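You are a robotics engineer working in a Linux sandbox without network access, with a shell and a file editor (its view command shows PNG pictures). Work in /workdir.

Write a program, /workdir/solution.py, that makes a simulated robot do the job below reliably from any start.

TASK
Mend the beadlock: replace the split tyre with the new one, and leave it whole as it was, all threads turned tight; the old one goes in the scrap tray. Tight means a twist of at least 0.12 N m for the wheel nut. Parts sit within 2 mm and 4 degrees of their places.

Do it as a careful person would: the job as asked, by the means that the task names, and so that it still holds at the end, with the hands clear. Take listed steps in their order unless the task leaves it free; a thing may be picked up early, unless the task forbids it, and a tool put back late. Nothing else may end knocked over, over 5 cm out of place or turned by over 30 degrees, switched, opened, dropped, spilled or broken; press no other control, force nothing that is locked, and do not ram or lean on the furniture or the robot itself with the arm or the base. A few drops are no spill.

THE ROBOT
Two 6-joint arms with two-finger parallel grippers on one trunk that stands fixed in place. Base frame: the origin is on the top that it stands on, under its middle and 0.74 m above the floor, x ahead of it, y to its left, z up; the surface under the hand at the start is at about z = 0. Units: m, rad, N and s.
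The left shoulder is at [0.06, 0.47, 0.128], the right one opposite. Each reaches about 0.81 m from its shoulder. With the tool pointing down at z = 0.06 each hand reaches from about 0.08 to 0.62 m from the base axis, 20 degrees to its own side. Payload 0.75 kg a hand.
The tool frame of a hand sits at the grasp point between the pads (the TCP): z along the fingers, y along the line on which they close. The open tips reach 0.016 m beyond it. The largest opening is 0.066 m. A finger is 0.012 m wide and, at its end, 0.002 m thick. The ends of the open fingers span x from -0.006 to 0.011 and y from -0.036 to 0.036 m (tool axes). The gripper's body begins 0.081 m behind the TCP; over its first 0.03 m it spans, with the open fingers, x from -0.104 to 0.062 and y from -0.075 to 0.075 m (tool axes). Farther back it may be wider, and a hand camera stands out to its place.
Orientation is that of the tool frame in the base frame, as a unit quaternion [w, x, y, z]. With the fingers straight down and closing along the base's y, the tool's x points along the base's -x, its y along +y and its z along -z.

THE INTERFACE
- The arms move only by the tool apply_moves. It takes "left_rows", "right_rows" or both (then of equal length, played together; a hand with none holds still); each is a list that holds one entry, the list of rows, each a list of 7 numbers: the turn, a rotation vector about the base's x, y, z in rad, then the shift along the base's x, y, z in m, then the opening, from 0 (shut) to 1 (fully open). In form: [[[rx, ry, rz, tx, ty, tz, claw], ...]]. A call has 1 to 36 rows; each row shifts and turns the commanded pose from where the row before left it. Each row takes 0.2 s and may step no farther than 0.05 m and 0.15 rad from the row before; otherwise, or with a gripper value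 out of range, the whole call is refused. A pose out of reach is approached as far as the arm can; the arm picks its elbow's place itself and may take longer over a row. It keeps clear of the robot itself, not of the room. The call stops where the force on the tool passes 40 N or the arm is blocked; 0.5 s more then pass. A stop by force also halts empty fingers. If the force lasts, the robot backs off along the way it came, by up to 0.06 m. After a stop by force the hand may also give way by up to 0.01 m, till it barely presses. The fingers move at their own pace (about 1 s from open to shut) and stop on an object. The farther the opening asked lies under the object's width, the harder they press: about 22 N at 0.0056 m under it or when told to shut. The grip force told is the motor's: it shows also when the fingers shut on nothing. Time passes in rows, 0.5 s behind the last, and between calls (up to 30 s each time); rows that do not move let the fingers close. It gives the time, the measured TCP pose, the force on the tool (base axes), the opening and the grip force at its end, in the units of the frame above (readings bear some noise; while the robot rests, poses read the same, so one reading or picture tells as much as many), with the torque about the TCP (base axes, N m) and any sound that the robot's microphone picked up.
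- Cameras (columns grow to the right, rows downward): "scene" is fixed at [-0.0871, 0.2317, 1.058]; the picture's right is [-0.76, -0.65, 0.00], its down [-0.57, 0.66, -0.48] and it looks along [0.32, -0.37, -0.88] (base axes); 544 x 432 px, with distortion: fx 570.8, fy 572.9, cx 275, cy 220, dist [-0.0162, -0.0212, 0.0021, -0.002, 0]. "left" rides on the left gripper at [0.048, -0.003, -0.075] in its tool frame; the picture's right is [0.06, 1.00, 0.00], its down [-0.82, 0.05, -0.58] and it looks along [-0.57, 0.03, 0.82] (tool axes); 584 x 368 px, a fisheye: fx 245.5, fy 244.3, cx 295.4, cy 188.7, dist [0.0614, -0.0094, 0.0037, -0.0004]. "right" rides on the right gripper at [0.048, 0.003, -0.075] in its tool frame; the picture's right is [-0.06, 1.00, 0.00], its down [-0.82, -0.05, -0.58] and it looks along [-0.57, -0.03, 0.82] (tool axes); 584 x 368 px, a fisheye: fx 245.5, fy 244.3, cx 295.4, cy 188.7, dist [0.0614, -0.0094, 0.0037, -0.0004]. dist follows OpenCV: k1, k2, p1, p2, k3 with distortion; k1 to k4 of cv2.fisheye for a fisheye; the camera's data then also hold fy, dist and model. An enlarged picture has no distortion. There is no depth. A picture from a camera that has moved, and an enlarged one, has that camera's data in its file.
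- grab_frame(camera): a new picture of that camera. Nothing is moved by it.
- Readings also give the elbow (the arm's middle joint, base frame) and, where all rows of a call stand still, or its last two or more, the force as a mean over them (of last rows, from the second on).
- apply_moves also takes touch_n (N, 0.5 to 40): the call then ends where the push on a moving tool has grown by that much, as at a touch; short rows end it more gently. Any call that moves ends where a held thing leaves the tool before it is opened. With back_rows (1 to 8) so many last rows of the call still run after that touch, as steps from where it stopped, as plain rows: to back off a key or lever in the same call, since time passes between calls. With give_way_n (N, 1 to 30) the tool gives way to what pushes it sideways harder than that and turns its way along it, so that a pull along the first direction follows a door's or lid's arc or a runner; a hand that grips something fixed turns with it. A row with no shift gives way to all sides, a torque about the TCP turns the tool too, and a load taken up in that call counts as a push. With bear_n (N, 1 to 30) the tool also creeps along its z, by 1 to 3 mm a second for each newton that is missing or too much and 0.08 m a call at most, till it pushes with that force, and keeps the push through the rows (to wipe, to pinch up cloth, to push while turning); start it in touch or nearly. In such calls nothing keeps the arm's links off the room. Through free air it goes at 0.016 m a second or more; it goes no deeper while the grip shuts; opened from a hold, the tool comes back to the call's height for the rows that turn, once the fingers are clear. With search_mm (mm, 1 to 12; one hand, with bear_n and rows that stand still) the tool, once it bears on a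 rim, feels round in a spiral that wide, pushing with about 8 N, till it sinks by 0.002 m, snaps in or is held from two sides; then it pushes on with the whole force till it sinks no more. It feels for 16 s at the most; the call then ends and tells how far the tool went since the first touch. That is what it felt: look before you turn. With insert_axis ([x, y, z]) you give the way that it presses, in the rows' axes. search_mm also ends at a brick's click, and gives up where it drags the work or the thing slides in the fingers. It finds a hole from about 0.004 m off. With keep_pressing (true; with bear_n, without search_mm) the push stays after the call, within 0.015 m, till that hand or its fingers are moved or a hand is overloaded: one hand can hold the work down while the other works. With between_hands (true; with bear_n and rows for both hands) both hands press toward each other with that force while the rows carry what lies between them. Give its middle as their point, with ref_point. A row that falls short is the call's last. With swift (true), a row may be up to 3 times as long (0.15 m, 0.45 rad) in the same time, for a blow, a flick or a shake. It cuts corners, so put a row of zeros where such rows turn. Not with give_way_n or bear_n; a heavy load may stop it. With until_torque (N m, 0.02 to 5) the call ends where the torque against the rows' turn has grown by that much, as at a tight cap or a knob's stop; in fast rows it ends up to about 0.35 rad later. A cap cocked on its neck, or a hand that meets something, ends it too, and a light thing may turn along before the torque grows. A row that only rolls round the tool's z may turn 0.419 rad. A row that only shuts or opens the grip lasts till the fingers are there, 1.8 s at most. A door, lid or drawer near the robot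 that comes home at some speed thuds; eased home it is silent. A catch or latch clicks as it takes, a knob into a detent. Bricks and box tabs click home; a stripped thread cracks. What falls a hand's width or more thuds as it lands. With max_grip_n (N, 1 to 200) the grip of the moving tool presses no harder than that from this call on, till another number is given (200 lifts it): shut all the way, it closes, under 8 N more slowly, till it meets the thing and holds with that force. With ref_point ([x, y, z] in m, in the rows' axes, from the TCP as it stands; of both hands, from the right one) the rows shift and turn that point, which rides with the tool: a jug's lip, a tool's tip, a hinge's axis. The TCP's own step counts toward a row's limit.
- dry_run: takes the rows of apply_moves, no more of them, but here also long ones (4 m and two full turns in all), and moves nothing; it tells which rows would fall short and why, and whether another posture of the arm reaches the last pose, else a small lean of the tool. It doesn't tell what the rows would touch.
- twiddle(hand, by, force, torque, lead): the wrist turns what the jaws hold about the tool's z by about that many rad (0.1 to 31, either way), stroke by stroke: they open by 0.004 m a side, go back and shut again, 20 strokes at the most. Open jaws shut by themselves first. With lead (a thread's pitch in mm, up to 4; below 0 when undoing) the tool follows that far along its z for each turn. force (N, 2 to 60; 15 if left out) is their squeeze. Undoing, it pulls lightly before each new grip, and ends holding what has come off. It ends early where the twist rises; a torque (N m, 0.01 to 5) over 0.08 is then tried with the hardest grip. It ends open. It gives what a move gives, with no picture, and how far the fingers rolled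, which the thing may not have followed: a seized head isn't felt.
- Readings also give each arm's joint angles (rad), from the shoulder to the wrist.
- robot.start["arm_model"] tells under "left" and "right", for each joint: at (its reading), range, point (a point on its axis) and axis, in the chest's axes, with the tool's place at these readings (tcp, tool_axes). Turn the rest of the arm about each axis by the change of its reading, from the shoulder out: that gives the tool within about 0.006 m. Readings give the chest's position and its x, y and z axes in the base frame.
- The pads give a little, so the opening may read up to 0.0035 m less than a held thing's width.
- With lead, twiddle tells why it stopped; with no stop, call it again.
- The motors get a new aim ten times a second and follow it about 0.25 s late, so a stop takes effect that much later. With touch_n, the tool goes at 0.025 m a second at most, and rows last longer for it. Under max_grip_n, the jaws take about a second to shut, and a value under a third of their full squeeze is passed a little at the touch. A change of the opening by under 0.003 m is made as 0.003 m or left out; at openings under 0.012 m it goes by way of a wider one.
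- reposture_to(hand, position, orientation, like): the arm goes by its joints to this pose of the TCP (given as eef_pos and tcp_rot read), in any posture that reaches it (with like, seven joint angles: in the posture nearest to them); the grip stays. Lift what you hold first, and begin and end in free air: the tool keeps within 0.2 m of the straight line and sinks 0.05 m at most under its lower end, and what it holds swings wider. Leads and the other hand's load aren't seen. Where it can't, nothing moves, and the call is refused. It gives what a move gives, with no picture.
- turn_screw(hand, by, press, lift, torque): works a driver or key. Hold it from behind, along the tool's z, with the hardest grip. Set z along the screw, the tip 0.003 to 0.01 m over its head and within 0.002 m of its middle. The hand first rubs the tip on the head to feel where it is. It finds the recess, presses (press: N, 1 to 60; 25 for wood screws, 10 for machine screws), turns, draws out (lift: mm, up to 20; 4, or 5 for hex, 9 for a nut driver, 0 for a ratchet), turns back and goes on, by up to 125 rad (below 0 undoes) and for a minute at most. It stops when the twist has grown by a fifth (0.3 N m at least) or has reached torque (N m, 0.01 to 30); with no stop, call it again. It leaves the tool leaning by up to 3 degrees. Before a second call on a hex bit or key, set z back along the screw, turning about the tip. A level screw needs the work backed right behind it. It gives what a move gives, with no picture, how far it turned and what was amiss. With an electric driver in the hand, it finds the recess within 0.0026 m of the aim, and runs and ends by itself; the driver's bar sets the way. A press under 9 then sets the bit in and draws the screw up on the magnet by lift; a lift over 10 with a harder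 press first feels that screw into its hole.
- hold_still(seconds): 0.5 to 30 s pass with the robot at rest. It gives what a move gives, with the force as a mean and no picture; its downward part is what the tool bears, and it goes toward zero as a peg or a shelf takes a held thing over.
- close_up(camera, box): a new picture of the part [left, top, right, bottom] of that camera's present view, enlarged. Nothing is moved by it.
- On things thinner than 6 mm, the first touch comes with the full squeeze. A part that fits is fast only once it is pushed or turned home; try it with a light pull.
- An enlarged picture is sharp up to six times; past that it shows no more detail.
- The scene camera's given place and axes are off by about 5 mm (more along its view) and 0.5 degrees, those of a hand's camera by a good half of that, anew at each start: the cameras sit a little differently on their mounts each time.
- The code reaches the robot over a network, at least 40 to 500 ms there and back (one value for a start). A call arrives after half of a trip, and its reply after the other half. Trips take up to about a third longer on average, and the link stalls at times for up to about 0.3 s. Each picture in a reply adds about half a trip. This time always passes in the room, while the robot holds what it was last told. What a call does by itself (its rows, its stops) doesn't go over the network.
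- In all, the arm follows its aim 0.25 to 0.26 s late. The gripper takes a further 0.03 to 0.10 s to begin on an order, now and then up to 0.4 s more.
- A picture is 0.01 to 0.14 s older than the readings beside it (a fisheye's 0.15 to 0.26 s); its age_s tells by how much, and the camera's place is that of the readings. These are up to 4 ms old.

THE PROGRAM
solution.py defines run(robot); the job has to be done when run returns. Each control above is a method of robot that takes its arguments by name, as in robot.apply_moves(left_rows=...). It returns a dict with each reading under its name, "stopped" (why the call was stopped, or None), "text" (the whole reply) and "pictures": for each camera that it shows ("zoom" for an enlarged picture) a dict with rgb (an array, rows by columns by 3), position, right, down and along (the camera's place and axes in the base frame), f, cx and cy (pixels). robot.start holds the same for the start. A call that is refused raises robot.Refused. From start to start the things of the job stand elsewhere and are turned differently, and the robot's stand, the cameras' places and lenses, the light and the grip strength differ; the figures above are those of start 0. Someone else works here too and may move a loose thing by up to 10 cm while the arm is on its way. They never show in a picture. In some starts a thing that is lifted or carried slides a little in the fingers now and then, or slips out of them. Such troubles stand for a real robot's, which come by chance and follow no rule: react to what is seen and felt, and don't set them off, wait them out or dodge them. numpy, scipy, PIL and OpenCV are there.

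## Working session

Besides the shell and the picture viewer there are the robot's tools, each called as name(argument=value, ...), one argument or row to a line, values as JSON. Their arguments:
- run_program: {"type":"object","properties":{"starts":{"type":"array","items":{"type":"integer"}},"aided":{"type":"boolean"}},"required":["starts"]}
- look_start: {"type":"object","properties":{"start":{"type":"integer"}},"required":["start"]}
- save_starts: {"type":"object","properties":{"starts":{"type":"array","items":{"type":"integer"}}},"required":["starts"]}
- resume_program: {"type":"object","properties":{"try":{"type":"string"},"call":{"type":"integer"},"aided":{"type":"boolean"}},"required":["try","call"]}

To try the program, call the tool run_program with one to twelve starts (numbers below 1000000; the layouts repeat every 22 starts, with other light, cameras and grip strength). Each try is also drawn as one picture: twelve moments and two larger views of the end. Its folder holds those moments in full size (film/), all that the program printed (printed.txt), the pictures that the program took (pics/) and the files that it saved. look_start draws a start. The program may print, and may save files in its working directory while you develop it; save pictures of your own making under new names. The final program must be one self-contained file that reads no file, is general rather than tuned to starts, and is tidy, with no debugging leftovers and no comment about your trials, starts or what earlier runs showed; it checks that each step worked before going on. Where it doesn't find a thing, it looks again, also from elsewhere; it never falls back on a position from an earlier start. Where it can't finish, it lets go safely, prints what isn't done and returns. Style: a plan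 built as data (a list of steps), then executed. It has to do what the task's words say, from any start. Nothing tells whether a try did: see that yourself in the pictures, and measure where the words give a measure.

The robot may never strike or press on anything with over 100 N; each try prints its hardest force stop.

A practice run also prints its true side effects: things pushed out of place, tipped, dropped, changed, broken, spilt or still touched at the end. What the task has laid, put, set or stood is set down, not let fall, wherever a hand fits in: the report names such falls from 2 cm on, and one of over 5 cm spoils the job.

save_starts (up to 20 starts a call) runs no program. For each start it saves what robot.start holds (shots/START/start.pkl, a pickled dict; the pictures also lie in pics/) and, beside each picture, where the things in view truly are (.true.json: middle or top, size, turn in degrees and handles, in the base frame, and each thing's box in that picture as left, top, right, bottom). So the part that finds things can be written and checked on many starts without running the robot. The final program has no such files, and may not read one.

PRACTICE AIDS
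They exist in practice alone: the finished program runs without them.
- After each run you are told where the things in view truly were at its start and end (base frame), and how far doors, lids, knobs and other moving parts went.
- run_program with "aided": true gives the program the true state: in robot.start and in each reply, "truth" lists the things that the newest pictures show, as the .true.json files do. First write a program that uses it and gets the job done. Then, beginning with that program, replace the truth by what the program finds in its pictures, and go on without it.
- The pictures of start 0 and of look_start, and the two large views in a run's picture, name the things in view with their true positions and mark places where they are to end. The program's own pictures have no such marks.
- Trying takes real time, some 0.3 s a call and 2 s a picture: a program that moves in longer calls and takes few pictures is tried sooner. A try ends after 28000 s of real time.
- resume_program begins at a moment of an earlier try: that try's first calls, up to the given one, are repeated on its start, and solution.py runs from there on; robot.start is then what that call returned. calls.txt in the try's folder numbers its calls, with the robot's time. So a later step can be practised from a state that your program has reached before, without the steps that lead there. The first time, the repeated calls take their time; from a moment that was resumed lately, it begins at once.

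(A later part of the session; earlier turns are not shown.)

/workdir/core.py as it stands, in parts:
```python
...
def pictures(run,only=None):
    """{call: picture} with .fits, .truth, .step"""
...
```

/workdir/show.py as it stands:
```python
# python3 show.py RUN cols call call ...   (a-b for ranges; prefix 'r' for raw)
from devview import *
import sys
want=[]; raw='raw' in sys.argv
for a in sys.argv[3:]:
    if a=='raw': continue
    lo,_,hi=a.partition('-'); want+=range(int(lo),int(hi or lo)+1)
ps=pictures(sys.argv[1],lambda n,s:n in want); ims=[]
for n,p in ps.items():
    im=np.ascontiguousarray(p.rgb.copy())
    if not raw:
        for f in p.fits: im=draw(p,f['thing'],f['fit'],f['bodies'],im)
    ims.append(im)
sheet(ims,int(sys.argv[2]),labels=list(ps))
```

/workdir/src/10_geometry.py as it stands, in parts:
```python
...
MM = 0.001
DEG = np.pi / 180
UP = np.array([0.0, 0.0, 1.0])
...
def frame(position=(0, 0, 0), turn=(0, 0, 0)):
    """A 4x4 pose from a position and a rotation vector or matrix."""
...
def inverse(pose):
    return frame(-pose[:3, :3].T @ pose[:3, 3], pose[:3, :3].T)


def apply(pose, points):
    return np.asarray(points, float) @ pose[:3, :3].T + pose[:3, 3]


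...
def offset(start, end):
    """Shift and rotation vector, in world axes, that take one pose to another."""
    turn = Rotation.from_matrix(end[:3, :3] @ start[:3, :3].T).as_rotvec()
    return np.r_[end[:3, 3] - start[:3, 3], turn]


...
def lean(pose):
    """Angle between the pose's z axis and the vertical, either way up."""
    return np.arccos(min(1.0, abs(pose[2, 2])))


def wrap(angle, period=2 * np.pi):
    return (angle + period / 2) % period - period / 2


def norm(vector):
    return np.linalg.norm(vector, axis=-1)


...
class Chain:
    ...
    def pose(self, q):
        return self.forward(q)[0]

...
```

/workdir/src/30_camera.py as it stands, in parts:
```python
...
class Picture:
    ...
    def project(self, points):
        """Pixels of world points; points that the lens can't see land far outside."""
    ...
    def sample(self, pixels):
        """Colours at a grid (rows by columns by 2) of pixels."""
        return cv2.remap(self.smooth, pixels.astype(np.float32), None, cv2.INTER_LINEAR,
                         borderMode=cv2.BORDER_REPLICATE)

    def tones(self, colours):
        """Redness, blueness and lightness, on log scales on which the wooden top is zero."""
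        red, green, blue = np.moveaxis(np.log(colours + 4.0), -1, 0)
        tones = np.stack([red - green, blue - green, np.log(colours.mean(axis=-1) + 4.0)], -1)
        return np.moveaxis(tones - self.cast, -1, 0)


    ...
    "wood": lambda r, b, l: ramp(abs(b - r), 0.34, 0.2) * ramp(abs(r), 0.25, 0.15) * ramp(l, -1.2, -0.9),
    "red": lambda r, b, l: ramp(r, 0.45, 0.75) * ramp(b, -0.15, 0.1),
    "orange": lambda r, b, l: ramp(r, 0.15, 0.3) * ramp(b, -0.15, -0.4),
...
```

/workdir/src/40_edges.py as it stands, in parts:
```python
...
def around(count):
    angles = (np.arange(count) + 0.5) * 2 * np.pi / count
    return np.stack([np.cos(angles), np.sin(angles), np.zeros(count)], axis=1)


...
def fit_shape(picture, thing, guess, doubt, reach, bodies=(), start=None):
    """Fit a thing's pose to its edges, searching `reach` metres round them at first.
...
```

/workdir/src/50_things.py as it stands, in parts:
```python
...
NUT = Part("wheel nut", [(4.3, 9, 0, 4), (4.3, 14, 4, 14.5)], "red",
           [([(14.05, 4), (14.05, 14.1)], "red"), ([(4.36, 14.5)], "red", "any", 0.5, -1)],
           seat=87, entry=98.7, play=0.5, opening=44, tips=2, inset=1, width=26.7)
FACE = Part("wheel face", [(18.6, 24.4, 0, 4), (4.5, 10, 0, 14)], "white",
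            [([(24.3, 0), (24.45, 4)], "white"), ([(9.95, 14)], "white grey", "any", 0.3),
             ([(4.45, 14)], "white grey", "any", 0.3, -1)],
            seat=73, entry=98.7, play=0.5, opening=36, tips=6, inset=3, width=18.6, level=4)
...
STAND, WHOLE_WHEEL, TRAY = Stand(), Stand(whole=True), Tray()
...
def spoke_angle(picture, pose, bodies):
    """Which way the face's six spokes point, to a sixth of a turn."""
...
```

```bash
cd /workdir && cut -c1-200 runs/021_start8/out.txt | sed 's/  */ /g; s/\[ /[/g; s/ \]/]/g'
```

```text
== find the stand call 0 t 0
 3 fingers n 96 1.00 at [129. -234.8 294.4] d[-0.4 2.1 -3.3] tilt 0.7
 7 fingers n 96 1.00 at [177.6 -233.8 198.] d[-0.5 2. -3.3] tilt 0.2
 9 whole n271 0.75 at [185.5 -236.9 -4.3] d[1.5 1.1 -4.3] tilt 2.4 hand [-8.2 -0.3 205.5] w66.1
 11 whole n249 0.77 at [195.6 -254. 0.2] d[0.6 -1.2 0.2] tilt 0.1 hand [0. -2.6 148.7] w66.1
 13 whole n260 0.79 at [193.4 -253.3 0.4] d[-0.7 1.4 0.4] tilt 0.4 hand [4.2 0.6 150.7] w66.1
 15 whole n173 0.75 at [198.8 -252.3 -0.] d[3.7 1.9 -0.] tilt 0.2 hand [-51.1 -57.7 160.6] w66.1
 17 whole n165 0.72 at [195.4 -252.6 0.] d[-0.1 0.3 0.] tilt 0.1 hand [-49.4 56.5 164.6] w66.1
 19 whole n269 0.79 at [195.5 -252.9 0.1] d[-0.1 0. 0.1] tilt 0.0 hand [-0.1 1.2 139.6] w66.1
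== find the new tyre and the tray call 19 t 25
== unscrew the wheel nut call 27 t 41
 31 wheel nut n 51 0.68 at [196. -251.9 86.8] d[0.4 0.9 -0.2] tilt 0.2 hand [3.1 3.2 55.9] w44.0 | stand 0.93 rel [0. -0.4 86.6] | true [197. -250. 87.] y-90.0 t0
 33 wheel nut n 67 0.93 at [196.1 -251.2 87.4] d[0.1 0.3 0.6] tilt 0.2 hand [-0.7 -0.4 15.9] w44.0 | stand 0.90 rel [0.1 -0. 87.2] | true [197. -250. 87.] y-90.0 t0
 turn -5.20 q6 -2.59 lag -0.0104 T -0.01 w 26.3 F [-0.7, -4.6, 0.2]
 42 wheel nut n 67 0.93 at [196. -251.4 88.6] d[-0. -0.2 1.2] tilt 0.2 hand [0.1 0.8 13.1] w44.2 | stand 0.93 rel [0. 0. 88.2] | true [197. -250. 88.] y-152.0 t0
 turn -5.20 q6 -2.58 lag -0.0128 T -0.08 w 26.3 F [-1.3, -4.0, 0.1]
 51 wheel nut n 67 0.93 at [195.9 -251.6 89.8] d[-0. -0.2 1.2] tilt 0.2 hand [-0.1 1.5 12.6] w44.5 | stand 0.95 rel [0. 0.2 89.4] | true [197. -250. 89.] y148.0 t0
 turn -5.20 q6 -2.61 lag -0.0035 T -0.10 w 26.3 F [-1.9, -5.4, 0.6]
 59 wheel nut n 64 0.88 at [196. -251.4 90.5] d[0.1 0.3 0.7] tilt 0.1 hand [-0.2 0.2 13.3] w44.5 | stand 0.93 rel [0.2 -0. 90.2] | true [197. -250. 90.] y83.0 t0
 turn -5.20 q6 -2.60 lag -0.0009 T -0.02 w 26.3 F [-0.6, -2.7, 0.0]
 68 wheel nut n 65 0.91 at [195.8 -251.6 92.] d[-0. -0.2 1.4] tilt 0.2 hand [-1.7 0. 16.3] w44.5 | stand 0.95 rel [0.1 0.1 91.4] | true [197. -250. 91.] y15.0 t0
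 turn -5.20 q6 -2.61 lag -0.0024 T -0.02 w 26.3 F [2.4, -1.5, 0.0]
 77 wheel nut n 64 0.88 at [196. -251.7 92.7] d[0.2 -0. 0.7] tilt 0.1 hand [-1.4 -0.1 16.7] w44.5 | stand 0.92 rel [0.1 0.1 92.4] | true [197. -250. 92.] y-51.0 t0
 turn -5.20 q6 -2.60 lag -0.0064 T -0.08 w 26.3 F [-1.3, -5.6, -1.2]
 86 wheel nut n 62 0.86 at [196. -251.5 93.9] d[0.1 0.4 1.2] tilt 0.1 hand [-2.7 -0.1 16.5] w44.5 | stand 0.93 rel [0.2 -0.1 93.4] | true [197. -250. 93.] y-119.0 t0
 turn -5.20 q6 -2.60 lag -0.0018 T 0.00 w 26.3 F [-0.7, -5.3, 0.0]
 93 wheel nut n 49 0.86 at [197.1 -252.2 94.6] d[1.2 -0.8 0.7] tilt 0.1 hand [-1.5 0.2 17.4] w26.3 | stand 0.83 rel [0.1 -0.2 94.7] | true [197. -250. 94.] y173.0 t0
 95 wheel nut n 52 0.89 at [197.2 -252. 94.7] d[0.3 0.1 0.1] tilt 0.3 hand [-1.3 0.3 17.5] w26.3 | stand 0.80 rel [0.3 -0.2 94.9] | true [197. -250. 94.] y173.0 t0
 98 wheel nut n 61 0.85 at [196.2 -251.5 94.5] d[-0.7 0.3 -0.1] tilt 0.1 hand [-2.5 -3.1 20.3] w44.5 | stand 0.92 rel [0.1 -0.1 94.3] | true [197. -250. 94.] y173.0 t0
 turn -5.20 q6 -2.59 lag -0.0006 T 0.06 w 26.3 F [-2.6, -6.3, -0.2]
 105 wheel nut n 47 0.86 at [197. -251.8 96.4] d[0.9 -0.4 1.9] tilt 0.2 hand [-2.1 0.1 17.7] w26.3 | stand 0.78 rel [-0. 0.1 96.7] | true [197. -250. 96.] y106.0 t1
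 107 wheel nut n 35 0.60 at [197.1 -250.8 99.1] d[0. 1.1 2.7] tilt 0.2 hand [-3.3 0.4 19.3] w26.3 | stand 0.84 rel [0.1 1.1 99.4] | true [198. -248. 101.] y106.0 t2
 109 wheel nut n 48 0.89 at [199. -249.3 126.4] d[2.1 1.1 1.8] tilt 2.0 hand [-1.7 0.2 17.4] w26.3 | stand 0.77 rel [1.8 2.5 126.6] | true [199. -247. 126.] y106.0 t2
== set the nut aside call 109 t 248
 110 wheel nut n 50 0.92 at [199.2 -249.2 126.6] d[0.2 0.2 0.2] tilt 2.1 hand [-1.7 0.2 17.4] w26.3 | stand 0.77 rel [2. 2.6 126.8] | true [199. -247. 126.] y106.0 t2
 114 wheel nut n 49 0.86 at [123.2 -147.3 56.7] d[-0.1 -0.1 0.] tilt 1.4 hand [-1.6 0.1 17.4] w26.3 | true [124. -145. 56.] y-99.0 t1
 120 wheel nut n 60 0.82 at [119.9 -148.4 0.8] d[0.1 -0.1 -0.3] tilt 0.4 hand [-1.4 -1.1 75.7] w44.5 | true [121. -146. 1.] y-99.0 t0
== set the face aside call 120 t 268
 123 wheel face n103 0.99 at [195.4 -252.8 73.] d[-0.2 0.1 0.] tilt 0.0 hand [-2.1 0.2 72.6] w36.4 | stand 0.90 rel [-0.2 0. 73.2] | true [197. -250. 73.] y-89.0 t0
 128 wheel face n 78 0.98 at [195.2 -252.9 73.] d[-0.4 -0.1 0.1] tilt 0.2 hand [3.9 0.2 21.6] w36.4 | stand 0.92 rel [-0.1 0. 73.2] | true [197. -250. 73.] y-89.0 t0
 131 wheel face n 77 0.79 at [194.9 -254.4 123.3] d[0.2 -0.3 0.4] tilt 0.1 hand [3.9 0. 21.4] w18.5 | stand 0.94 rel [-0.6 -1.4 123.4] | true [197. -251. 123.] y-89.0 t0
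 134 wheel face n 90 0.98 at [266.7 -369.9 53.5] d[0.1 0. -0.] tilt 0.9 hand [3.8 0. 21.5] w18.5 | true [270. -366. 53.] y-89.0 t1
 140 wheel face n130 0.98 at [271.1 -368.9 0.] d[0.2 0.1 -0.1] tilt 0.2 hand [-1.8 0. 74.2] w35.6 | true [274. -365. 0.] y-89.0 t0
== set the bead ring aside call 140 t 298
 143 bead ring n 99 1.00 at [194.6 -252.9 64.8] d[-1. -0.1 -0.2] tilt 0.5 hand [1.5 1.4 80.2] w65.5 | stand 0.89 rel [0.3 0. 65.1] | true [197. -250. 65.] y-90.0 t0
 148 bead ring n 88 0.92 at [195.5 -253.1 65.2] d[1.1 -0.1 0.5] tilt 0.0 hand [1.7 -0.2 16.5] w65.5 | stand 0.92 rel [-0. 0. 65.4] | true [197. -250. 65.] y-90.0 t0
 152 bead ring n 91 0.94 at [195.4 -252.9 65.1] d[-0.2 0.1 0.3] tilt 0.0 hand [4.3 -0.7 18.6] w65.5 | stand 0.92 rel [0.1 0. 65.3] | true [197. -250. 65.] y-90.0 t0
 154 bead ring n 90 0.92 at [195.6 -253.3 65.] d[0.3 -0.4 0.3] tilt 0.0 hand [3.2 0.2 16.8] w65.5 | stand 0.92 rel [0.1 0. 65.3] | true [197. -250. 65.] y-90.0 t0
 157 bead ring n126 0.99 at [193.7 -254.9 128.7] d[0.1 -0. 0.3] tilt 0.3 hand [3.2 0.1 16.7] w50.4 | stand 0.93 rel [-1.6 -1.9 128.8] | true [195. -252. 129.] y-89.0 t0
 160 bead ring n125 0.98 at [177.5 -137.8 57.5] d[0. -0.1 0.1] tilt 0.1 hand [3.2 0.1 16.6] w50.4 | true [178. -135. 57.] y-89.0 t0
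 166 bead ring n137 0.96 at [181.4 -139.9 -0.2] d[-0.1 0.1 -0.7] tilt 0.3 hand [0.3 0.3 73.3] w65.5 | true [182. -137. 0.] y-90.0 t0
== put the split tyre in the scrap tray call 166 t 337
 169 split tyre n 43 0.90 at [195.7 -252.7 38.6] d[0.1 0.2 -0.4] tilt 0.2 hand [-2. 1.3 109.3] w65.5 | stand 0.91 rel [0.1 0. 38.7] | true [197. -250. 39.] y-90.0 t0
 171 split tyre n 32 0.86 at [195.8 -253. 38.9] d[0.2 -0.3 0.] tilt 0.2 hand [2.4 -0.5 27.3] w65.5 | stand 0.91 rel [0.1 0. 39.] | true [197. -250. 39.] y-90.0 t0
 174 split tyre n 75 0.71 at [196.3 -251.5 116.7] d[0.1 -0. -0.4] tilt 0.7 hand [2.5 0. 27.9] w56.0 | stand 0.92 rel [1. 1.4 116.9] | true [198. -249. 117.] y-90.0 t0
 176 scrap tray n 86 0.91 at [270.7 -49.4 0.8] d[-0.5 -2.6 0.8] tilt 0.4 hand [0.7 -0.5 122.] w56.0 | true [270. -45. 0.] y-84.0 t0
 178 split tyre n 78 0.79 at [268.2 -48.4 76.4] d[0. -0.2 0.2] tilt 0.6 hand [2.5 0. 27.9] w56.0 | true [267. -44. 77.] y-90.0 t0
 184 split tyre n 84 0.75 at [272.1 -50. 3.] d[-0.3 0.4 -0.4] tilt 1.0 hand [1.1 1. 70.5] w65.8 | true [271. -46. 4.] y-90.0 t0
== put on the new tyre call 184 t 365
 187 new tyre n143 1.00 at [296.4 -268.9 0.2] d[3.4 3.1 0.2] tilt 0.2 hand [4.1 4. 74.6] w65.8 | true [298. -266. 0.] y-75.0 t0
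 191 new tyre n143 1.00 at [296.4 -268.9 0.3] d[0. -0. 0.1] tilt 0.2 hand [1.6 0.3 27.7] w65.8 | true [298. -266. 0.] y-75.0 t0
 193 new tyre n143 1.00 at [296.5 -268.8 0.4] d[0.1 0.1 0.1] tilt 0.2 hand [1.6 -0.2 28.3] w65.8 | true [298. -266. 0.] y-75.0 t0
 196 new tyre n143 1.00 at [298.6 -268.2 48.8] d[-0.1 -0.8 -0.] tilt 0.6 hand [1.6 -0. 28.4] w56.3 | true [300. -265. 49.] y-76.0 t0
 198 new tyre n142 0.99 at [193.8 -252.9 111.5] d[0.1 0.1 -0.3] tilt 0.4 hand [1.6 -0. 28.4] w56.3 | stand 0.92 rel [-1.7 -0.2 111.7] | true [195. -250. 111.] y16.0 t0
 203 new tyre n140 0.98 at [195. -252.7 73.5] d[-0.5 -0.1 0.] tilt 0.3 hand [1.6 -0. 28.4] w56.3 | stand 0.91 rel [-0.4 0.2 73.6] | true [197. -250. 73.] y17.0 t0
 205 new tyre n143 1.00 at [195. -252.6 66.4] d[-0.1 -0.1 -0.1] tilt 0.2 hand [1.6 -0. 28.4] w56.3 | stand 0.92 rel [-0.5 0.4 66.4] | true [197. -249. 66.] y16.0 t0
 210 new tyre n116 1.00 at [195.6 -252.1 39.2] d[0.1 0.9 0.3] tilt 0.2 hand [0. 0.1 107.1] w66.1 | stand 0.89 rel [0.2 0.5 39.4] | true [197. -249. 39.] y16.0 t0
== put on the bead ring call 210 t 411
 213 bead ring n137 0.96 at [181.4 -139.6 -0.2] d[-0.1 0.2 0.] tilt 0.2 hand [1.1 -1.3 75.1] w66.1 | true [182. -137. 0.] y-90.0 t0
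 218 bead ring n134 0.94 at [181.6 -139.9 0.3] d[0.3 -0.3 0.4] tilt 0.2 hand [3.2 -0.2 16.8] w66.1 | true [182. -137. 0.] y-90.0 t0
 222 bead ring n135 0.95 at [181.5 -140.2 0.3] d[-0.2 -0.2 0.] tilt 0.2 hand [3.7 0.7 16.1] w66.1 | true [182. -137. 0.] y-90.0 t0
 226 bead ring n136 0.96 at [181.4 -139.7 0.2] d[-0.1 0.4 -0.1] tilt 0.3 hand [2.2 0.3 17.2] w66.1 | true [182. -137. 0.] y-90.0 t0
 228 bead ring n135 0.95 at [181.5 -139.9 0.2] d[0.1 -0.2 0.1] tilt 0.3 hand [3.2 -0.1 18.] w66.1 | true [182. -137. 0.] y-90.0 t0
 231 bead ring n126 0.98 at [179.8 -141.2 55.8] d[-0.3 0.1 -0.] tilt 0.5 hand [3.2 -0. 18.] w50.4 | true [180. -138. 56.] y-90.0 t0
 233 bead ring n120 0.94 at [192.5 -252.9 114.1] d[-0.1 -0.1 -0.1] tilt 0.3 hand [3.1 -0. 18.] w50.4 | stand 0.93 rel [-2.8 -0.2 114.2] | true [194. -250. 114.] y-89.0 t1
 238 bead ring n 84 0.68 at [194.5 -253.1 73.] d[-0.2 0. 0.] tilt 0.2 hand [3.1 -0. 18.] w50.4 | stand 0.92 rel [-1. -0.4 73.2] | true [196. -250. 73.] y-89.0 t0
 241 bead ring n 80 0.64 at [195.2 -252.4 73.4] d[-0.3 -0. 0.1] tilt 0.1 hand [3.1 -0. 18.] w50.4 | stand 0.93 rel [-0.3 0.4 73.3] | true [197. -250. 73.] y-90.0 t0
 243 bead ring n 54 0.82 at [195.1 -252.4 65.] d[-0.4 0. -0.4] tilt 3.2 hand [3.2 0. 18.5] w50.4 | stand 0.96 rel [-0.3 0.5 65.] | true [197. -249. 65.] y-89.0 t0
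 248 bead ring n 99 1.00 at [195.2 -252.3 65.3] d[-0.2 0.6 0.2] tilt 0.3 hand [-0.7 -0.5 79.5] w66.1 | stand 0.91 rel [-0.1 0.3 65.3] | true [197. -250. 65.] y-89.0 t0
== put on the face call 248 t 464
 251 wheel face n132 1.00 at [271.3 -368.7 0.1] d[0.2 0.1 0.1] tilt 0.2 hand [-0.6 -1. 74.3] w36.1 | true [274. -365. 0.] y-89.0 t0
 256 wheel face n103 0.91 at [271.1 -368.9 0.1] d[-0.2 -0.1 -0.1] tilt 0.1 hand [4.8 -1.6 22.7] w36.1 | true [274. -365. 0.] y-89.0 t0
 260 wheel face n 97 0.87 at [271. -368.8 0.2] d[-0.1 0. 0.1] tilt 0.1 hand [2.7 -0.1 21.4] w36.1 | true [274. -365. 0.] y-89.0 t0
 263 wheel face n 88 0.98 at [269.5 -368.5 54.4] d[0.1 0.2 -0.3] tilt 0.3 hand [2.6 0.1 21.3] w18.5 | true [273. -365. 54.] y-89.0 t0
 265 wheel face n 78 0.80 at [195.2 -253.2 113.7] d[-0.4 -0.2 -0.2] tilt 0.2 hand [2.7 0.1 21.3] w18.5 | stand 0.91 rel [-0. -0.2 113.9] | true [197. -250. 114.] y-92.0 t0
 270 wheel face n 78 0.84 at [195.3 -253. 101.6] d[-0.1 -0. 0.1] tilt 0.3 hand [2.7 0.1 21.4] w18.5 | stand 0.93 rel [-0. -0.2 101.5] | true [197. -250. 101.] y-92.0 t0
 272 wheel face n 87 0.97 at [194.9 -253.5 93.5] d[-0.2 -0.2 0.1] tilt 0.1 hand [2.7 0.1 21.3] w18.5 | stand 0.92 rel [-0.5 -0.5 93.7] | true [197. -250. 93.] y-92.0 t0
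 277 wheel face n109 1.00 at [195.8 -252.5 73.2] d[0.4 0.4 0.3] tilt 0.1 hand [-0.4 0.2 72.4] w35.6 | stand 0.91 rel [0.2 0.5 73.3] | true [197. -249. 73.] y-92.0 t0
== put on the nut call 277 t 507
 280 wheel nut n 62 0.86 at [120.2 -148.4 0.8] d[0.3 -0. 0.] tilt 0.7 hand [1. -1.6 72.4] w44.5 | true [121. -146. 1.] y-99.0 t0
 283 wheel nut n 61 0.86 at [120.4 -148.5 0.8] d[0.1 -0. 0.] tilt 0.6 hand [1.4 -0.1 17.9] w44.5 | true [121. -146. 1.] y-99.0 t0
 286 wheel nut n 44 0.80 at [119.4 -147.3 56.1] d[-0.4 0.1 0.2] tilt 1.1 hand [2.5 0.1 17.7] w26.3 | true [120. -145. 56.] y-99.0 t0
 288 wheel nut n 50 0.90 at [192.3 -254.4 112.1] d[-0.2 0.1 -0.4] tilt 1.3 hand [2.4 0.1 18.] w26.3 | stand 0.88 rel [-3.3 -1.5 112.2] | true [194. -252. 112.] y-98.0 t1
 293 wheel nut n 50 0.87 at [195.2 -252.2 102.3] d[0.3 -0.1 -0.2] tilt 1.1 hand [2.3 0.1 18.1] w26.3 | stand 0.89 rel [-0.4 0.5 102.5] | true [197. -249. 102.] y-99.0 t1
 297 wheel nut n 48 0.84 at [195.1 -252.1 101.7] d[-0.2 -0.1 -0.] tilt 0.7 hand [2.4 0. 18.] w26.3 | stand 0.90 rel [-0. 0.7 101.9] | true [197. -249. 101.] y-99.0 t0
 301 wheel nut n 49 0.86 at [195. -253.2 100.9] d[0.1 -0. -0.] tilt 0.7 hand [2.3 0. 18.] w26.3 | stand 0.90 rel [-0.5 -0.4 101.] | true [197. -250. 101.] y-99.0 t0
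 305 wheel nut n 46 0.82 at [195.3 -252.8 101.4] d[-0. -0.1 -0.1] tilt 0.4 hand [2.3 0. 18.] w26.3 | stand 0.90 rel [-0.2 0.1 101.5] | true [197. -250. 101.] y-99.0 t1
 307 wheel nut n 50 0.84 at [195.3 -253. 95.] d[-0.3 -0.2 -0.1] tilt 0.8 hand [2.7 0. 18.1] w26.3 | stand 0.88 rel [-0.3 -0.1 95.2] | true [197. -250. 95.] y-98.0 t0
 312 wheel nut n 54 0.71 at [195.2 -252.8 95.1] d[-0.3 0.1 0.5] tilt 0.2 hand [0.9 -0.1 49.8] w44.5 | stand 0.91 rel [-0.1 -0.1 95.1] | true [197. -250. 95.] y-99.0 t0
== turn the nut tight call 312 t 555
 316 wheel nut n 47 0.60 at [196.4 -252.3 93.1] d[1.1 0.5 -1.9] tilt 0.3 hand [-0.4 0.4 54.2] w44.5 | stand 0.89 rel [-0.9 -0.7 93.2] | true [197. -250. 95.] y-99.0 t0
 318 wheel nut n 62 0.86 at [197.1 -251.8 95.1] d[-0.3 -0.2 1.9] tilt 0.3 hand [-5.1 2.8 15.4] w44.5 | stand 0.85 rel [0.4 -0.2 95.3] | true [197. -250. 95.] y-99.0 t0
 turn 1.30 q6 -1.33 lag 0.0265 T 0.04 w 26.3 F [-2.6, -8.6, 5.2]
 turn 1.30 q6 -0.02 lag 0.0124 T 0.08 w 26.3 F [-1.2, -5.3, 8.8]
 turn 1.30 q6 1.29 lag 0.0002 T 0.03 w 26.3 F [-3.0, -0.6, -0.2]
 turn 1.30 q6 2.59 lag 0.0060 T 0.06 w 26.3 F [-1.2, 1.9, -2.9]
 330 wheel nut n 66 0.92 at [197.4 -252. 93.9] d[0.8 -0.4 -1.2] tilt 0.1 hand [-0.8 1.3 18.4] w44.5 | stand 0.90 rel [0.1 -0.1 94.1] | true [197. -250. 94.] y-34.0 t0
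 turn 1.30 q6 -1.32 lag 0.0288 T 0.11 w 26.3 F [0.1, -2.0, 5.5]
 turn 1.30 q6 -0.01 lag 0.0137 T 0.08 w 26.3 F [0.9, 0.3, 3.2]
 turn 1.30 q6 1.31 lag -0.0026 T -0.04 w 26.3 F [-1.8, 2.0, -3.5]
 turn 1.30 q6 2.61 lag -0.0025 T 0.01 w 26.3 F [-1.6, -1.7, -3.1]
 342 wheel nut n 61 0.85 at [197. -251.8 92.9] d[-0.3 0.1 -1.] tilt 0.3 hand [0.1 -0.1 19.] w44.5 | stand 0.83 rel [0.3 -0.1 93.2] | true [197. -250. 93.] y30.0 t0
 turn 1.30 q6 -1.31 lag 0.0150 T 0.05 w 26.3 F [0.5, -1.4, 2.3]
 turn 1.30 q6 -0.01 lag 0.0100 T 0.11 w 26.3 F [0.2, -1.0, 0.1]
 turn 1.30 q6 1.31 lag -0.0081 T -0.01 w 26.3 F [0.9, -1.5, -0.7]
 turn 1.30 q6 2.60 lag 0.0008 T 0.04 w 26.3 F [-1.9, -5.4, -1.0]
 354 wheel nut n 65 0.91 at [197.1 -251.8 91.9] d[0.3 -0.2 -1.] tilt 0.2 hand [0.9 -0.1 19.5] w44.5 | stand 0.80 rel [0.1 -0.1 92.1] | true [197. -250. 92.] y94.0 t0
 turn 1.30 q6 -1.31 lag 0.0151 T 0.03 w 26.9 F [2.7, 3.7, 0.1]
 turn 1.30 q6 -0.00 lag 0.0125 T 0.03 w 26.9 F [4.6, 3.4, 1.8]
 turn 1.30 q6 1.30 lag 0.0040 T -0.01 w 26.9 F [2.8, 2.7, 0.0]
 turn 1.30 q6 2.61 lag -0.0015 T 0.04 w 26.9 F [0.7, 0.1, -4.2]
 366 wheel nut n 64 0.88 at [197.1 -251.9 90.8] d[0.1 -0.2 -1.2] tilt 0.3 hand [1.3 -0.3 20.] w43.7 | stand 0.90 rel [0.2 -0.1 91.] | true [197. -250. 91.] y157.0 t0
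 turn 1.30 q6 -1.31 lag 0.0213 T 0.07 w 26.6 F [3.3, 1.8, 3.8]
 turn 1.30 q6 0.00 lag 0.0073 T 0.00 w 26.6 F [2.5, 1.5, 2.1]
 turn 1.30 q6 1.32 lag -0.0084 T 0.03 w 26.6 F [0.7, 1.7, -2.6]
 turn 1.30 q6 2.61 lag -0.0043 T 0.05 w 26.6 F [-2.4, -2.5, -4.1]
 378 wheel nut n 65 0.90 at [197.1 -251.8 89.7] d[0.2 -0.1 -1.] tilt 0.2 hand [1.1 -0.5 20.4] w44.5 | stand 0.91 rel [0.1 -0.2 89.9] | true [197. -250. 90.] y-140.0 t0
 turn 1.30 q6 -1.31 lag 0.0227 T 0.09 w 26.6 F [0.5, 3.4, 1.1]
 turn 1.30 q6 0.01 lag 0.0001 T 0.03 w 26.6 F [4.5, 4.5, 5.9]
 turn 1.30 q6 1.32 lag -0.0095 T 0.05 w 26.6 F [0.8, 0.7, 0.2]
 turn 1.30 q6 2.62 lag -0.0100 T 0.07 w 26.6 F [-1.5, -1.9, -3.8]
 390 wheel nut n 64 0.88 at [197.5 -252.2 88.8] d[0.5 -0.6 -0.9] tilt 0.2 hand [1.4 -0.3 16.4] w43.7 | stand 0.90 rel [0.1 -0.1 89.] | true [197. -250. 89.] y-79.0 t0
 turn 1.30 q6 -1.30 lag 0.0103 T 0.06 w 26.3 F [1.1, 2.1, 0.6]
 turn 1.30 q6 0.01 lag 0.0018 T -0.01 w 26.3 F [3.7, 6.4, 5.1]
 turn 1.30 q6 1.32 lag -0.0075 T 0.03 w 26.3 F [0.2, 3.8, -3.5]
 turn 1.30 q6 2.62 lag -0.0101 T 0.01 w 26.3 F [-2.4, -2.3, -3.9]
 402 wheel nut n 64 0.89 at [197.3 -252. 88.] d[-0.2 0.2 -0.8] tilt 0.3 hand [0.8 -1.5 14.8] w44.5 | stand 0.81 rel [0.3 -0.1 88.1] | true [197. -250. 88.] y-14.0 t0
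 turn 0.25 q6 -2.33 lag 0.0039 T 0.07 w 26.3 F [1.1, 4.5, 0.2]
 turn 0.25 q6 -2.09 lag 0.0104 T 0.07 w 26.3 F [0.9, 3.2, 0.0]
 turn 0.25 q6 -1.83 lag 0.0080 T 0.05 w 26.3 F [2.4, 3.0, -0.6]
 turn 0.25 q6 -1.59 lag 0.0095 T 0.08 w 26.3 F [1.9, 2.1, -0.4]
 turn 0.25 q6 -1.34 lag 0.0160 T 0.16 w 26.3 F [0.6, 1.6, 0.7]
 turn 0.25 q6 -1.09 lag 0.0116 T 0.10 w 26.3 F [2.9, 2.7, 1.4]
 turn 0.25 q6 -0.85 lag 0.0214 T 0.16 w 26.3 F [2.8, 4.9, 4.3]
 turn 0.25 q6 -0.60 lag 0.0208 T 0.23 w 26.3 F [2.7, 5.3, 4.3]
 turn 0.25 q6 -0.34 lag 0.0093 T 0.20 w 26.3 F [3.5, 2.3, 0.4]
 turn 0.25 q6 -0.09 lag 0.0131 T 0.28 w 26.3 F [3.9, 5.0, 1.2]
 420 wheel nut n 65 0.90 at [197.5 -252.1 87.5] d[0.5 -0.3 -0.5] tilt 0.2 hand [1.5 -1.2 16.] w44.5 | stand 0.80 rel [0. -0.1 87.5] | true [197. -250. 87.] y-152.0 t0
 turn 0.25 q6 -2.36 lag 0.0169 T 0.30 w 26.3 F [3.5, 2.0, 1.5]
 turn 0.25 q6 -2.11 lag 0.0210 T 0.38 w 26.6 F [3.8, 3.8, 1.2]
 turn 0.25 q6 -1.86 lag 0.0205 T 0.13 w 26.3 F [3.1, -2.1, 2.1]
 431 wheel nut n 54 0.73 at [197.2 -252.6 87.1] d[-0.3 -0.5 -0.3] tilt 0.1 hand [0.4 -0.8 58.2] w44.2 | stand 0.81 rel [0.1 -0.3 87.3] | true [197. -250. 87.] y-173.0 t0
== withdraw call 431 t 793
The beadlock is mended.
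cpu 15 s
```

View /workdir/runs/021_start8/film.png

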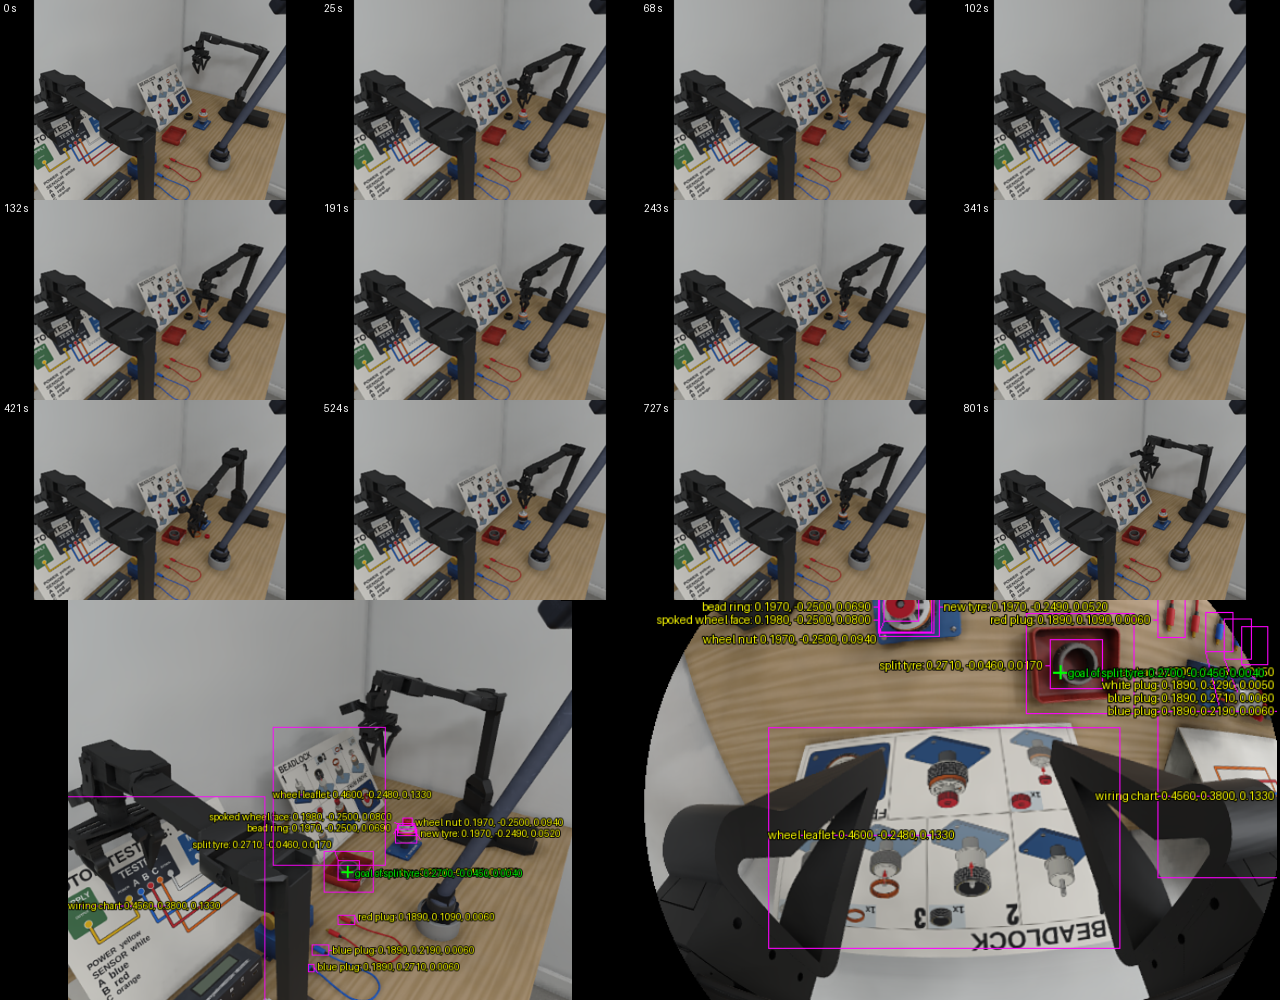

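```bash
cd /workdir && python3 show.py 021_start8 4 238 243 316 107 169 171 176 431 && python3 - <<'E'
import sys; sys.path.insert(0,'/workdir')
from core import *
ps=pictures('021_start8',lambda n,s:n in(9,11,13,15,17,19,123,128,140,251,256,260,277,431))
for n,p in ps.items():
    f=p.fits[-1]; pose=f['fit']; b=[]
    if f['thing'] is WHOLE_WHEEL: b=[(NUT,pose@frame(UP*NUT.seat))]; pose=pose@frame(UP*FACE.seat)
    if f['thing'] is NUT: b=[(NUT,pose)]; pose=p.fits[0]['fit']@frame(UP*FACE.seat)
    t=[t for t in p.truth if 'face' in t['name']][0]
    print(n,round(wrap(spoke_angle(p,pose,b)-t['yaw']*DEG,60*DEG)/DEG,1),t['yaw'])
E
```

```text
9 0.6 -90.0
11 -1.1 -90.0
13 1.2 -90.0
15 5.3 -90.0
17 -4.4 -90.0
19 -2.6 -90.0
123 -0.9 -89.0
128 -2.1 -89.0
140 -0.0 -89.0
251 -0.0 -89.0
256 0.2 -89.0
260 -0.0 -89.0
277 0.0 -92.0
431 1.2 -97.0
```

View /workdir/tmp/a.png

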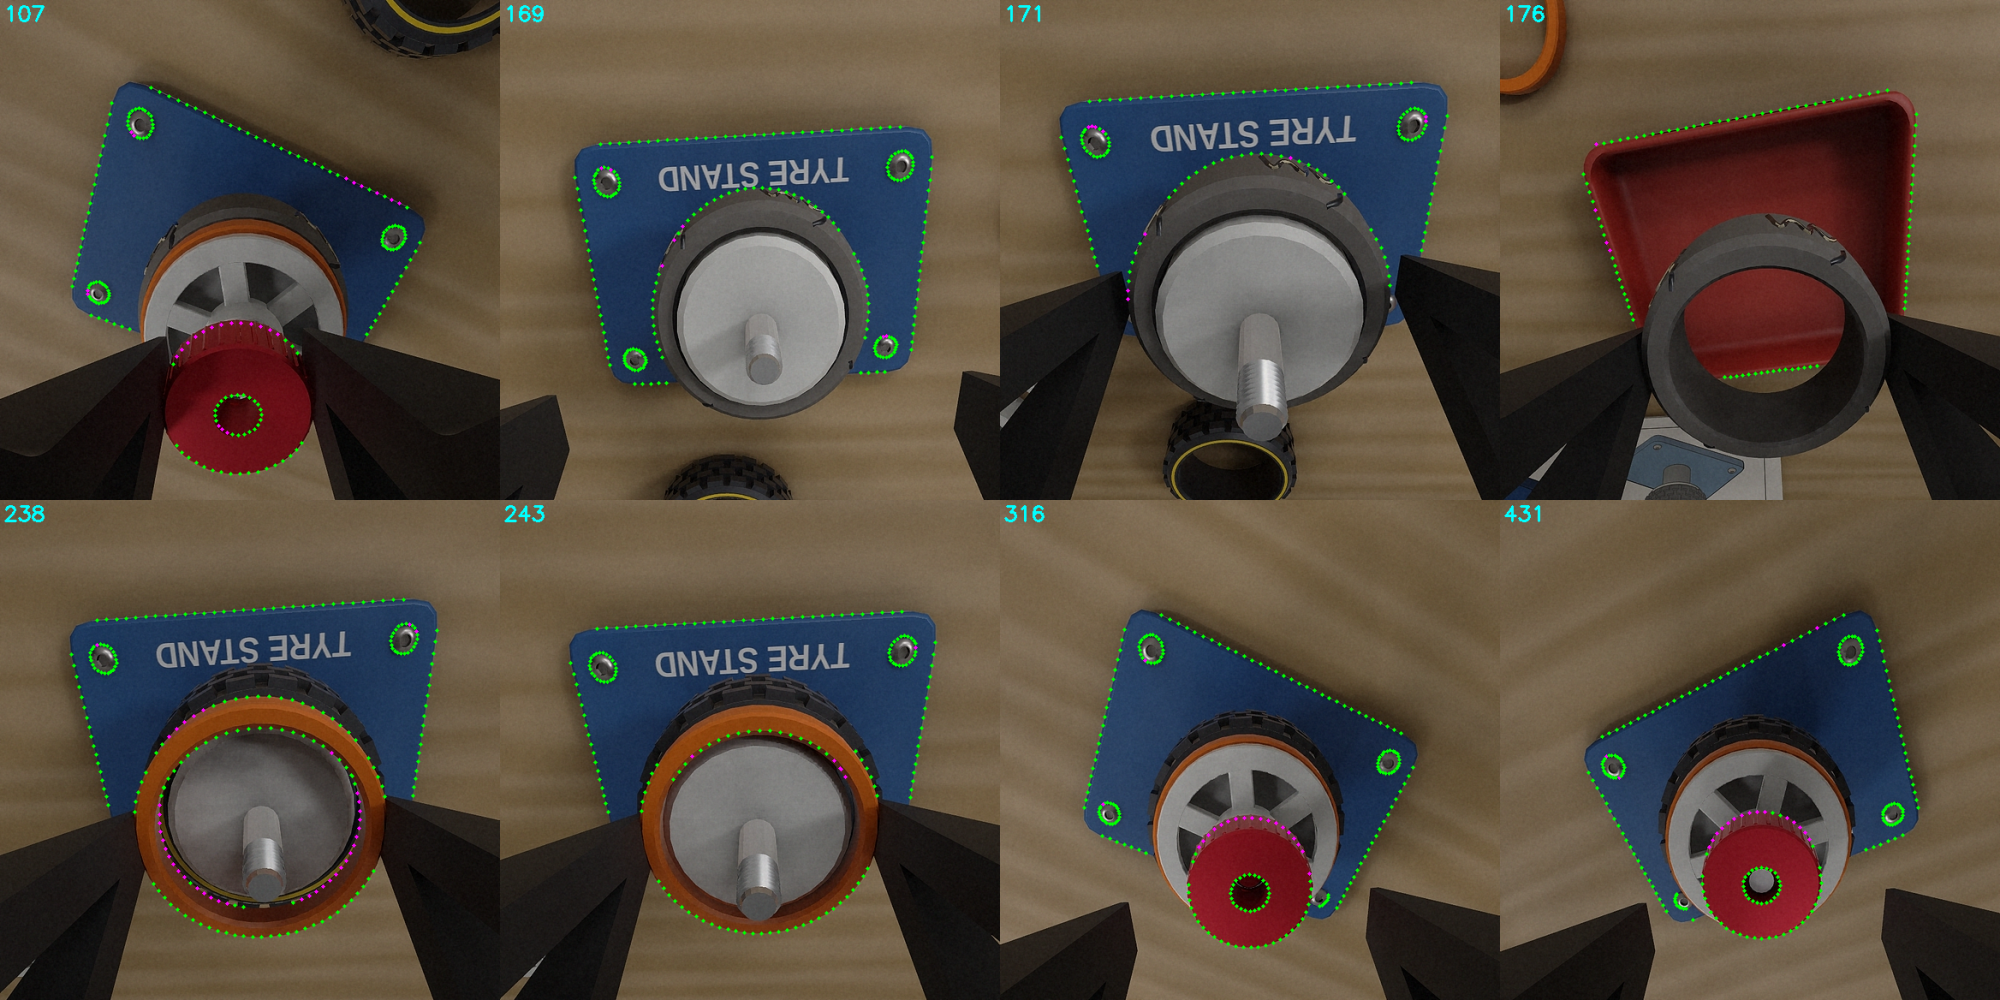

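```bash
cd /workdir && python3 - <<'E'
import sys; sys.path.insert(0,'/workdir')
from core import *
for run,ns in (('021_start8',(33,107,316,120,283,114)),):
  for n,p in pictures(run,lambda n,s:n in ns).items():
    pose=p.fits[-1]['fit']; eye=apply(inverse(pose),p.pose[:3,3]); a=around(60); a=a[a@(eye/norm(eye[:2]))>0.5]
    P=apply(pose,a*14*MM+UP*5.5*MM); Q=apply(pose,a*15.5*MM+UP*4*MM)
    for X in (P,Q): print(n,np.percentile(p.tones(p.sample(p.project(X)[None])[0]),(10,50,90),axis=1).T.round(2).tolist())
E
```

```text
33 [[0.39, 0.66, 0.86], [0.26, 0.28, 0.32], [-0.51, -0.44, -0.32]]
33 [[-0.16, -0.15, -0.14], [0.21, 0.24, 0.26], [-1.3, -0.16, -0.03]]
107 [[0.67, 0.95, 1.05], [0.19, 0.21, 0.27], [-1.07, -0.71, -0.65]]
107 [[-0.15, -0.14, -0.11], [0.21, 0.23, 0.25], [-1.31, -0.15, 0.05]]
114 [[0.67, 1.13, 1.22], [-0.08, 0.09, 0.15], [-0.8, -0.66, -0.58]]
114 [[-0.0, 0.01, 0.04], [-0.02, 0.0, 0.02], [-0.3, -0.1, -0.08]]
120 [[0.53, 0.72, 0.84], [-0.08, -0.04, -0.01], [-0.48, -0.46, -0.37]]
120 [[0.02, 0.05, 0.06], [-0.09, -0.07, -0.06], [-0.46, -0.35, -0.31]]
283 [[0.67, 0.98, 1.18], [-0.07, 0.0, 0.1], [-0.68, -0.64, -0.54]]
283 [[0.04, 0.06, 0.08], [-0.14, -0.1, -0.05], [-0.77, -0.57, -0.53]]
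316 [[0.34, 0.46, 0.52], [0.23, 0.26, 0.27], [-0.39, -0.32, -0.16]]
316 [[-0.15, -0.14, -0.13], [0.2, 0.22, 0.24], [-1.15, -0.14, 0.16]]
```

```bash
cd /workdir && sed -i 's/"red": lambda r, b, l: ramp(r, 0.45, 0.75) \* ramp(b, -0.15, 0.1)/"red": lambda r, b, l: ramp(r, 0.2, 0.38) * ramp(b, -0.3, -0.12)/' src/30_camera.py && cat > refit.py <<'E'
# python3 refit.py RUN name : redo the logged fits of that thing with the present code
from devview import *
import sys
for run in sys.argv[2:]:
  for n,p in pictures(run).items():
    for f in p.fits:
        if sys.argv[1] not in f['thing'].name: continue
        g=fit_shape(p,f['thing'],f['guess'],f['doubt'],f['reach'],f['bodies'])
        print(n,'old n%d %.2f'%(f['count'],f['share']),'new n%d %.2f'%(g.count,g.share),'shift',(offset(f['fit'],g.pose)[:3]/MM).round(1),'z %.1f tilt %.1f'%(g.pose[2,3]/MM,lean(g.pose)/DEG),[t['centre'][2] for t in p.truth or [] if t['name'].endswith(f['thing'].name) and 'centre' in t])
E
python3 refit.py nut 021_start8 | awk 'NR%2==0'; python3 refit.py tray 021_start8;  python3 show.py 021_start8 4 33 107 316 120
```

```text
33 old n67 0.93 new n71 1.00 shift [-0. -0. -0.] z 87.4 tilt 0.2 [0.094]
51 old n67 0.93 new n71 1.00 shift [ 0. -0. -0.] z 89.8 tilt 0.2 [0.096]
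68 old n65 0.91 new n70 0.99 shift [0. 0. 0.] z 92.0 tilt 0.2 [0.098]
86 old n62 0.86 new n70 0.99 shift [ 0. -0.  0.] z 93.9 tilt 0.1 [0.1]
95 old n52 0.89 new n55 0.96 shift [-0. -0. -0.] z 94.7 tilt 0.3 [0.101]
105 old n47 0.86 new n49 0.90 shift [0. 0. 0.] z 96.4 tilt 0.2 [0.103]
109 old n48 0.89 new n48 0.89 shift [ 0. -0.  0.] z 126.4 tilt 2.0 [0.133]
114 old n49 0.86 new n51 0.90 shift [ 0.1 -0.  -0.1] z 56.6 tilt 1.2 [0.063]
280 old n62 0.86 new n69 0.97 shift [ 0.   0.  -0.1] z 0.7 tilt 0.6 [0.008]
286 old n44 0.80 new n49 0.90 shift [ 0.   0.  -0.1] z 56.1 tilt 1.0 [0.063]
293 old n50 0.87 new n54 0.96 shift [ 0. -0. -0.] z 102.3 tilt 1.1 [0.109]
301 old n49 0.86 new n53 0.94 shift [ 0.  -0.  -0.1] z 100.8 tilt 0.6 [0.108]
307 old n50 0.84 new n56 0.98 shift [ 0.1  0.  -0.1] z 94.9 tilt 0.6 [0.102]
316 old n47 0.60 new n69 0.97 shift [0.9 0.4 1.6] z 94.8 tilt 0.1 [0.102]
330 old n66 0.92 new n71 1.00 shift [0. 0. 0.] z 93.9 tilt 0.2 [0.101]
354 old n65 0.91 new n70 0.99 shift [ 0. -0.  0.] z 91.9 tilt 0.3 [0.099]
378 old n65 0.90 new n70 0.98 shift [0. 0. 0.] z 89.7 tilt 0.2 [0.097]
402 old n64 0.89 new n69 0.98 shift [-0.  -0.  -0.1] z 87.9 tilt 0.3 [0.095]
431 old n54 0.73 new n64 0.90 shift [ 0.1 -0.   0.1] z 87.3 tilt 0.2 [0.094]
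176 old n86 0.91 new n87 0.92 shift [ 0. -0. -0.] z 0.8 tilt 0.4 [0.015]
```

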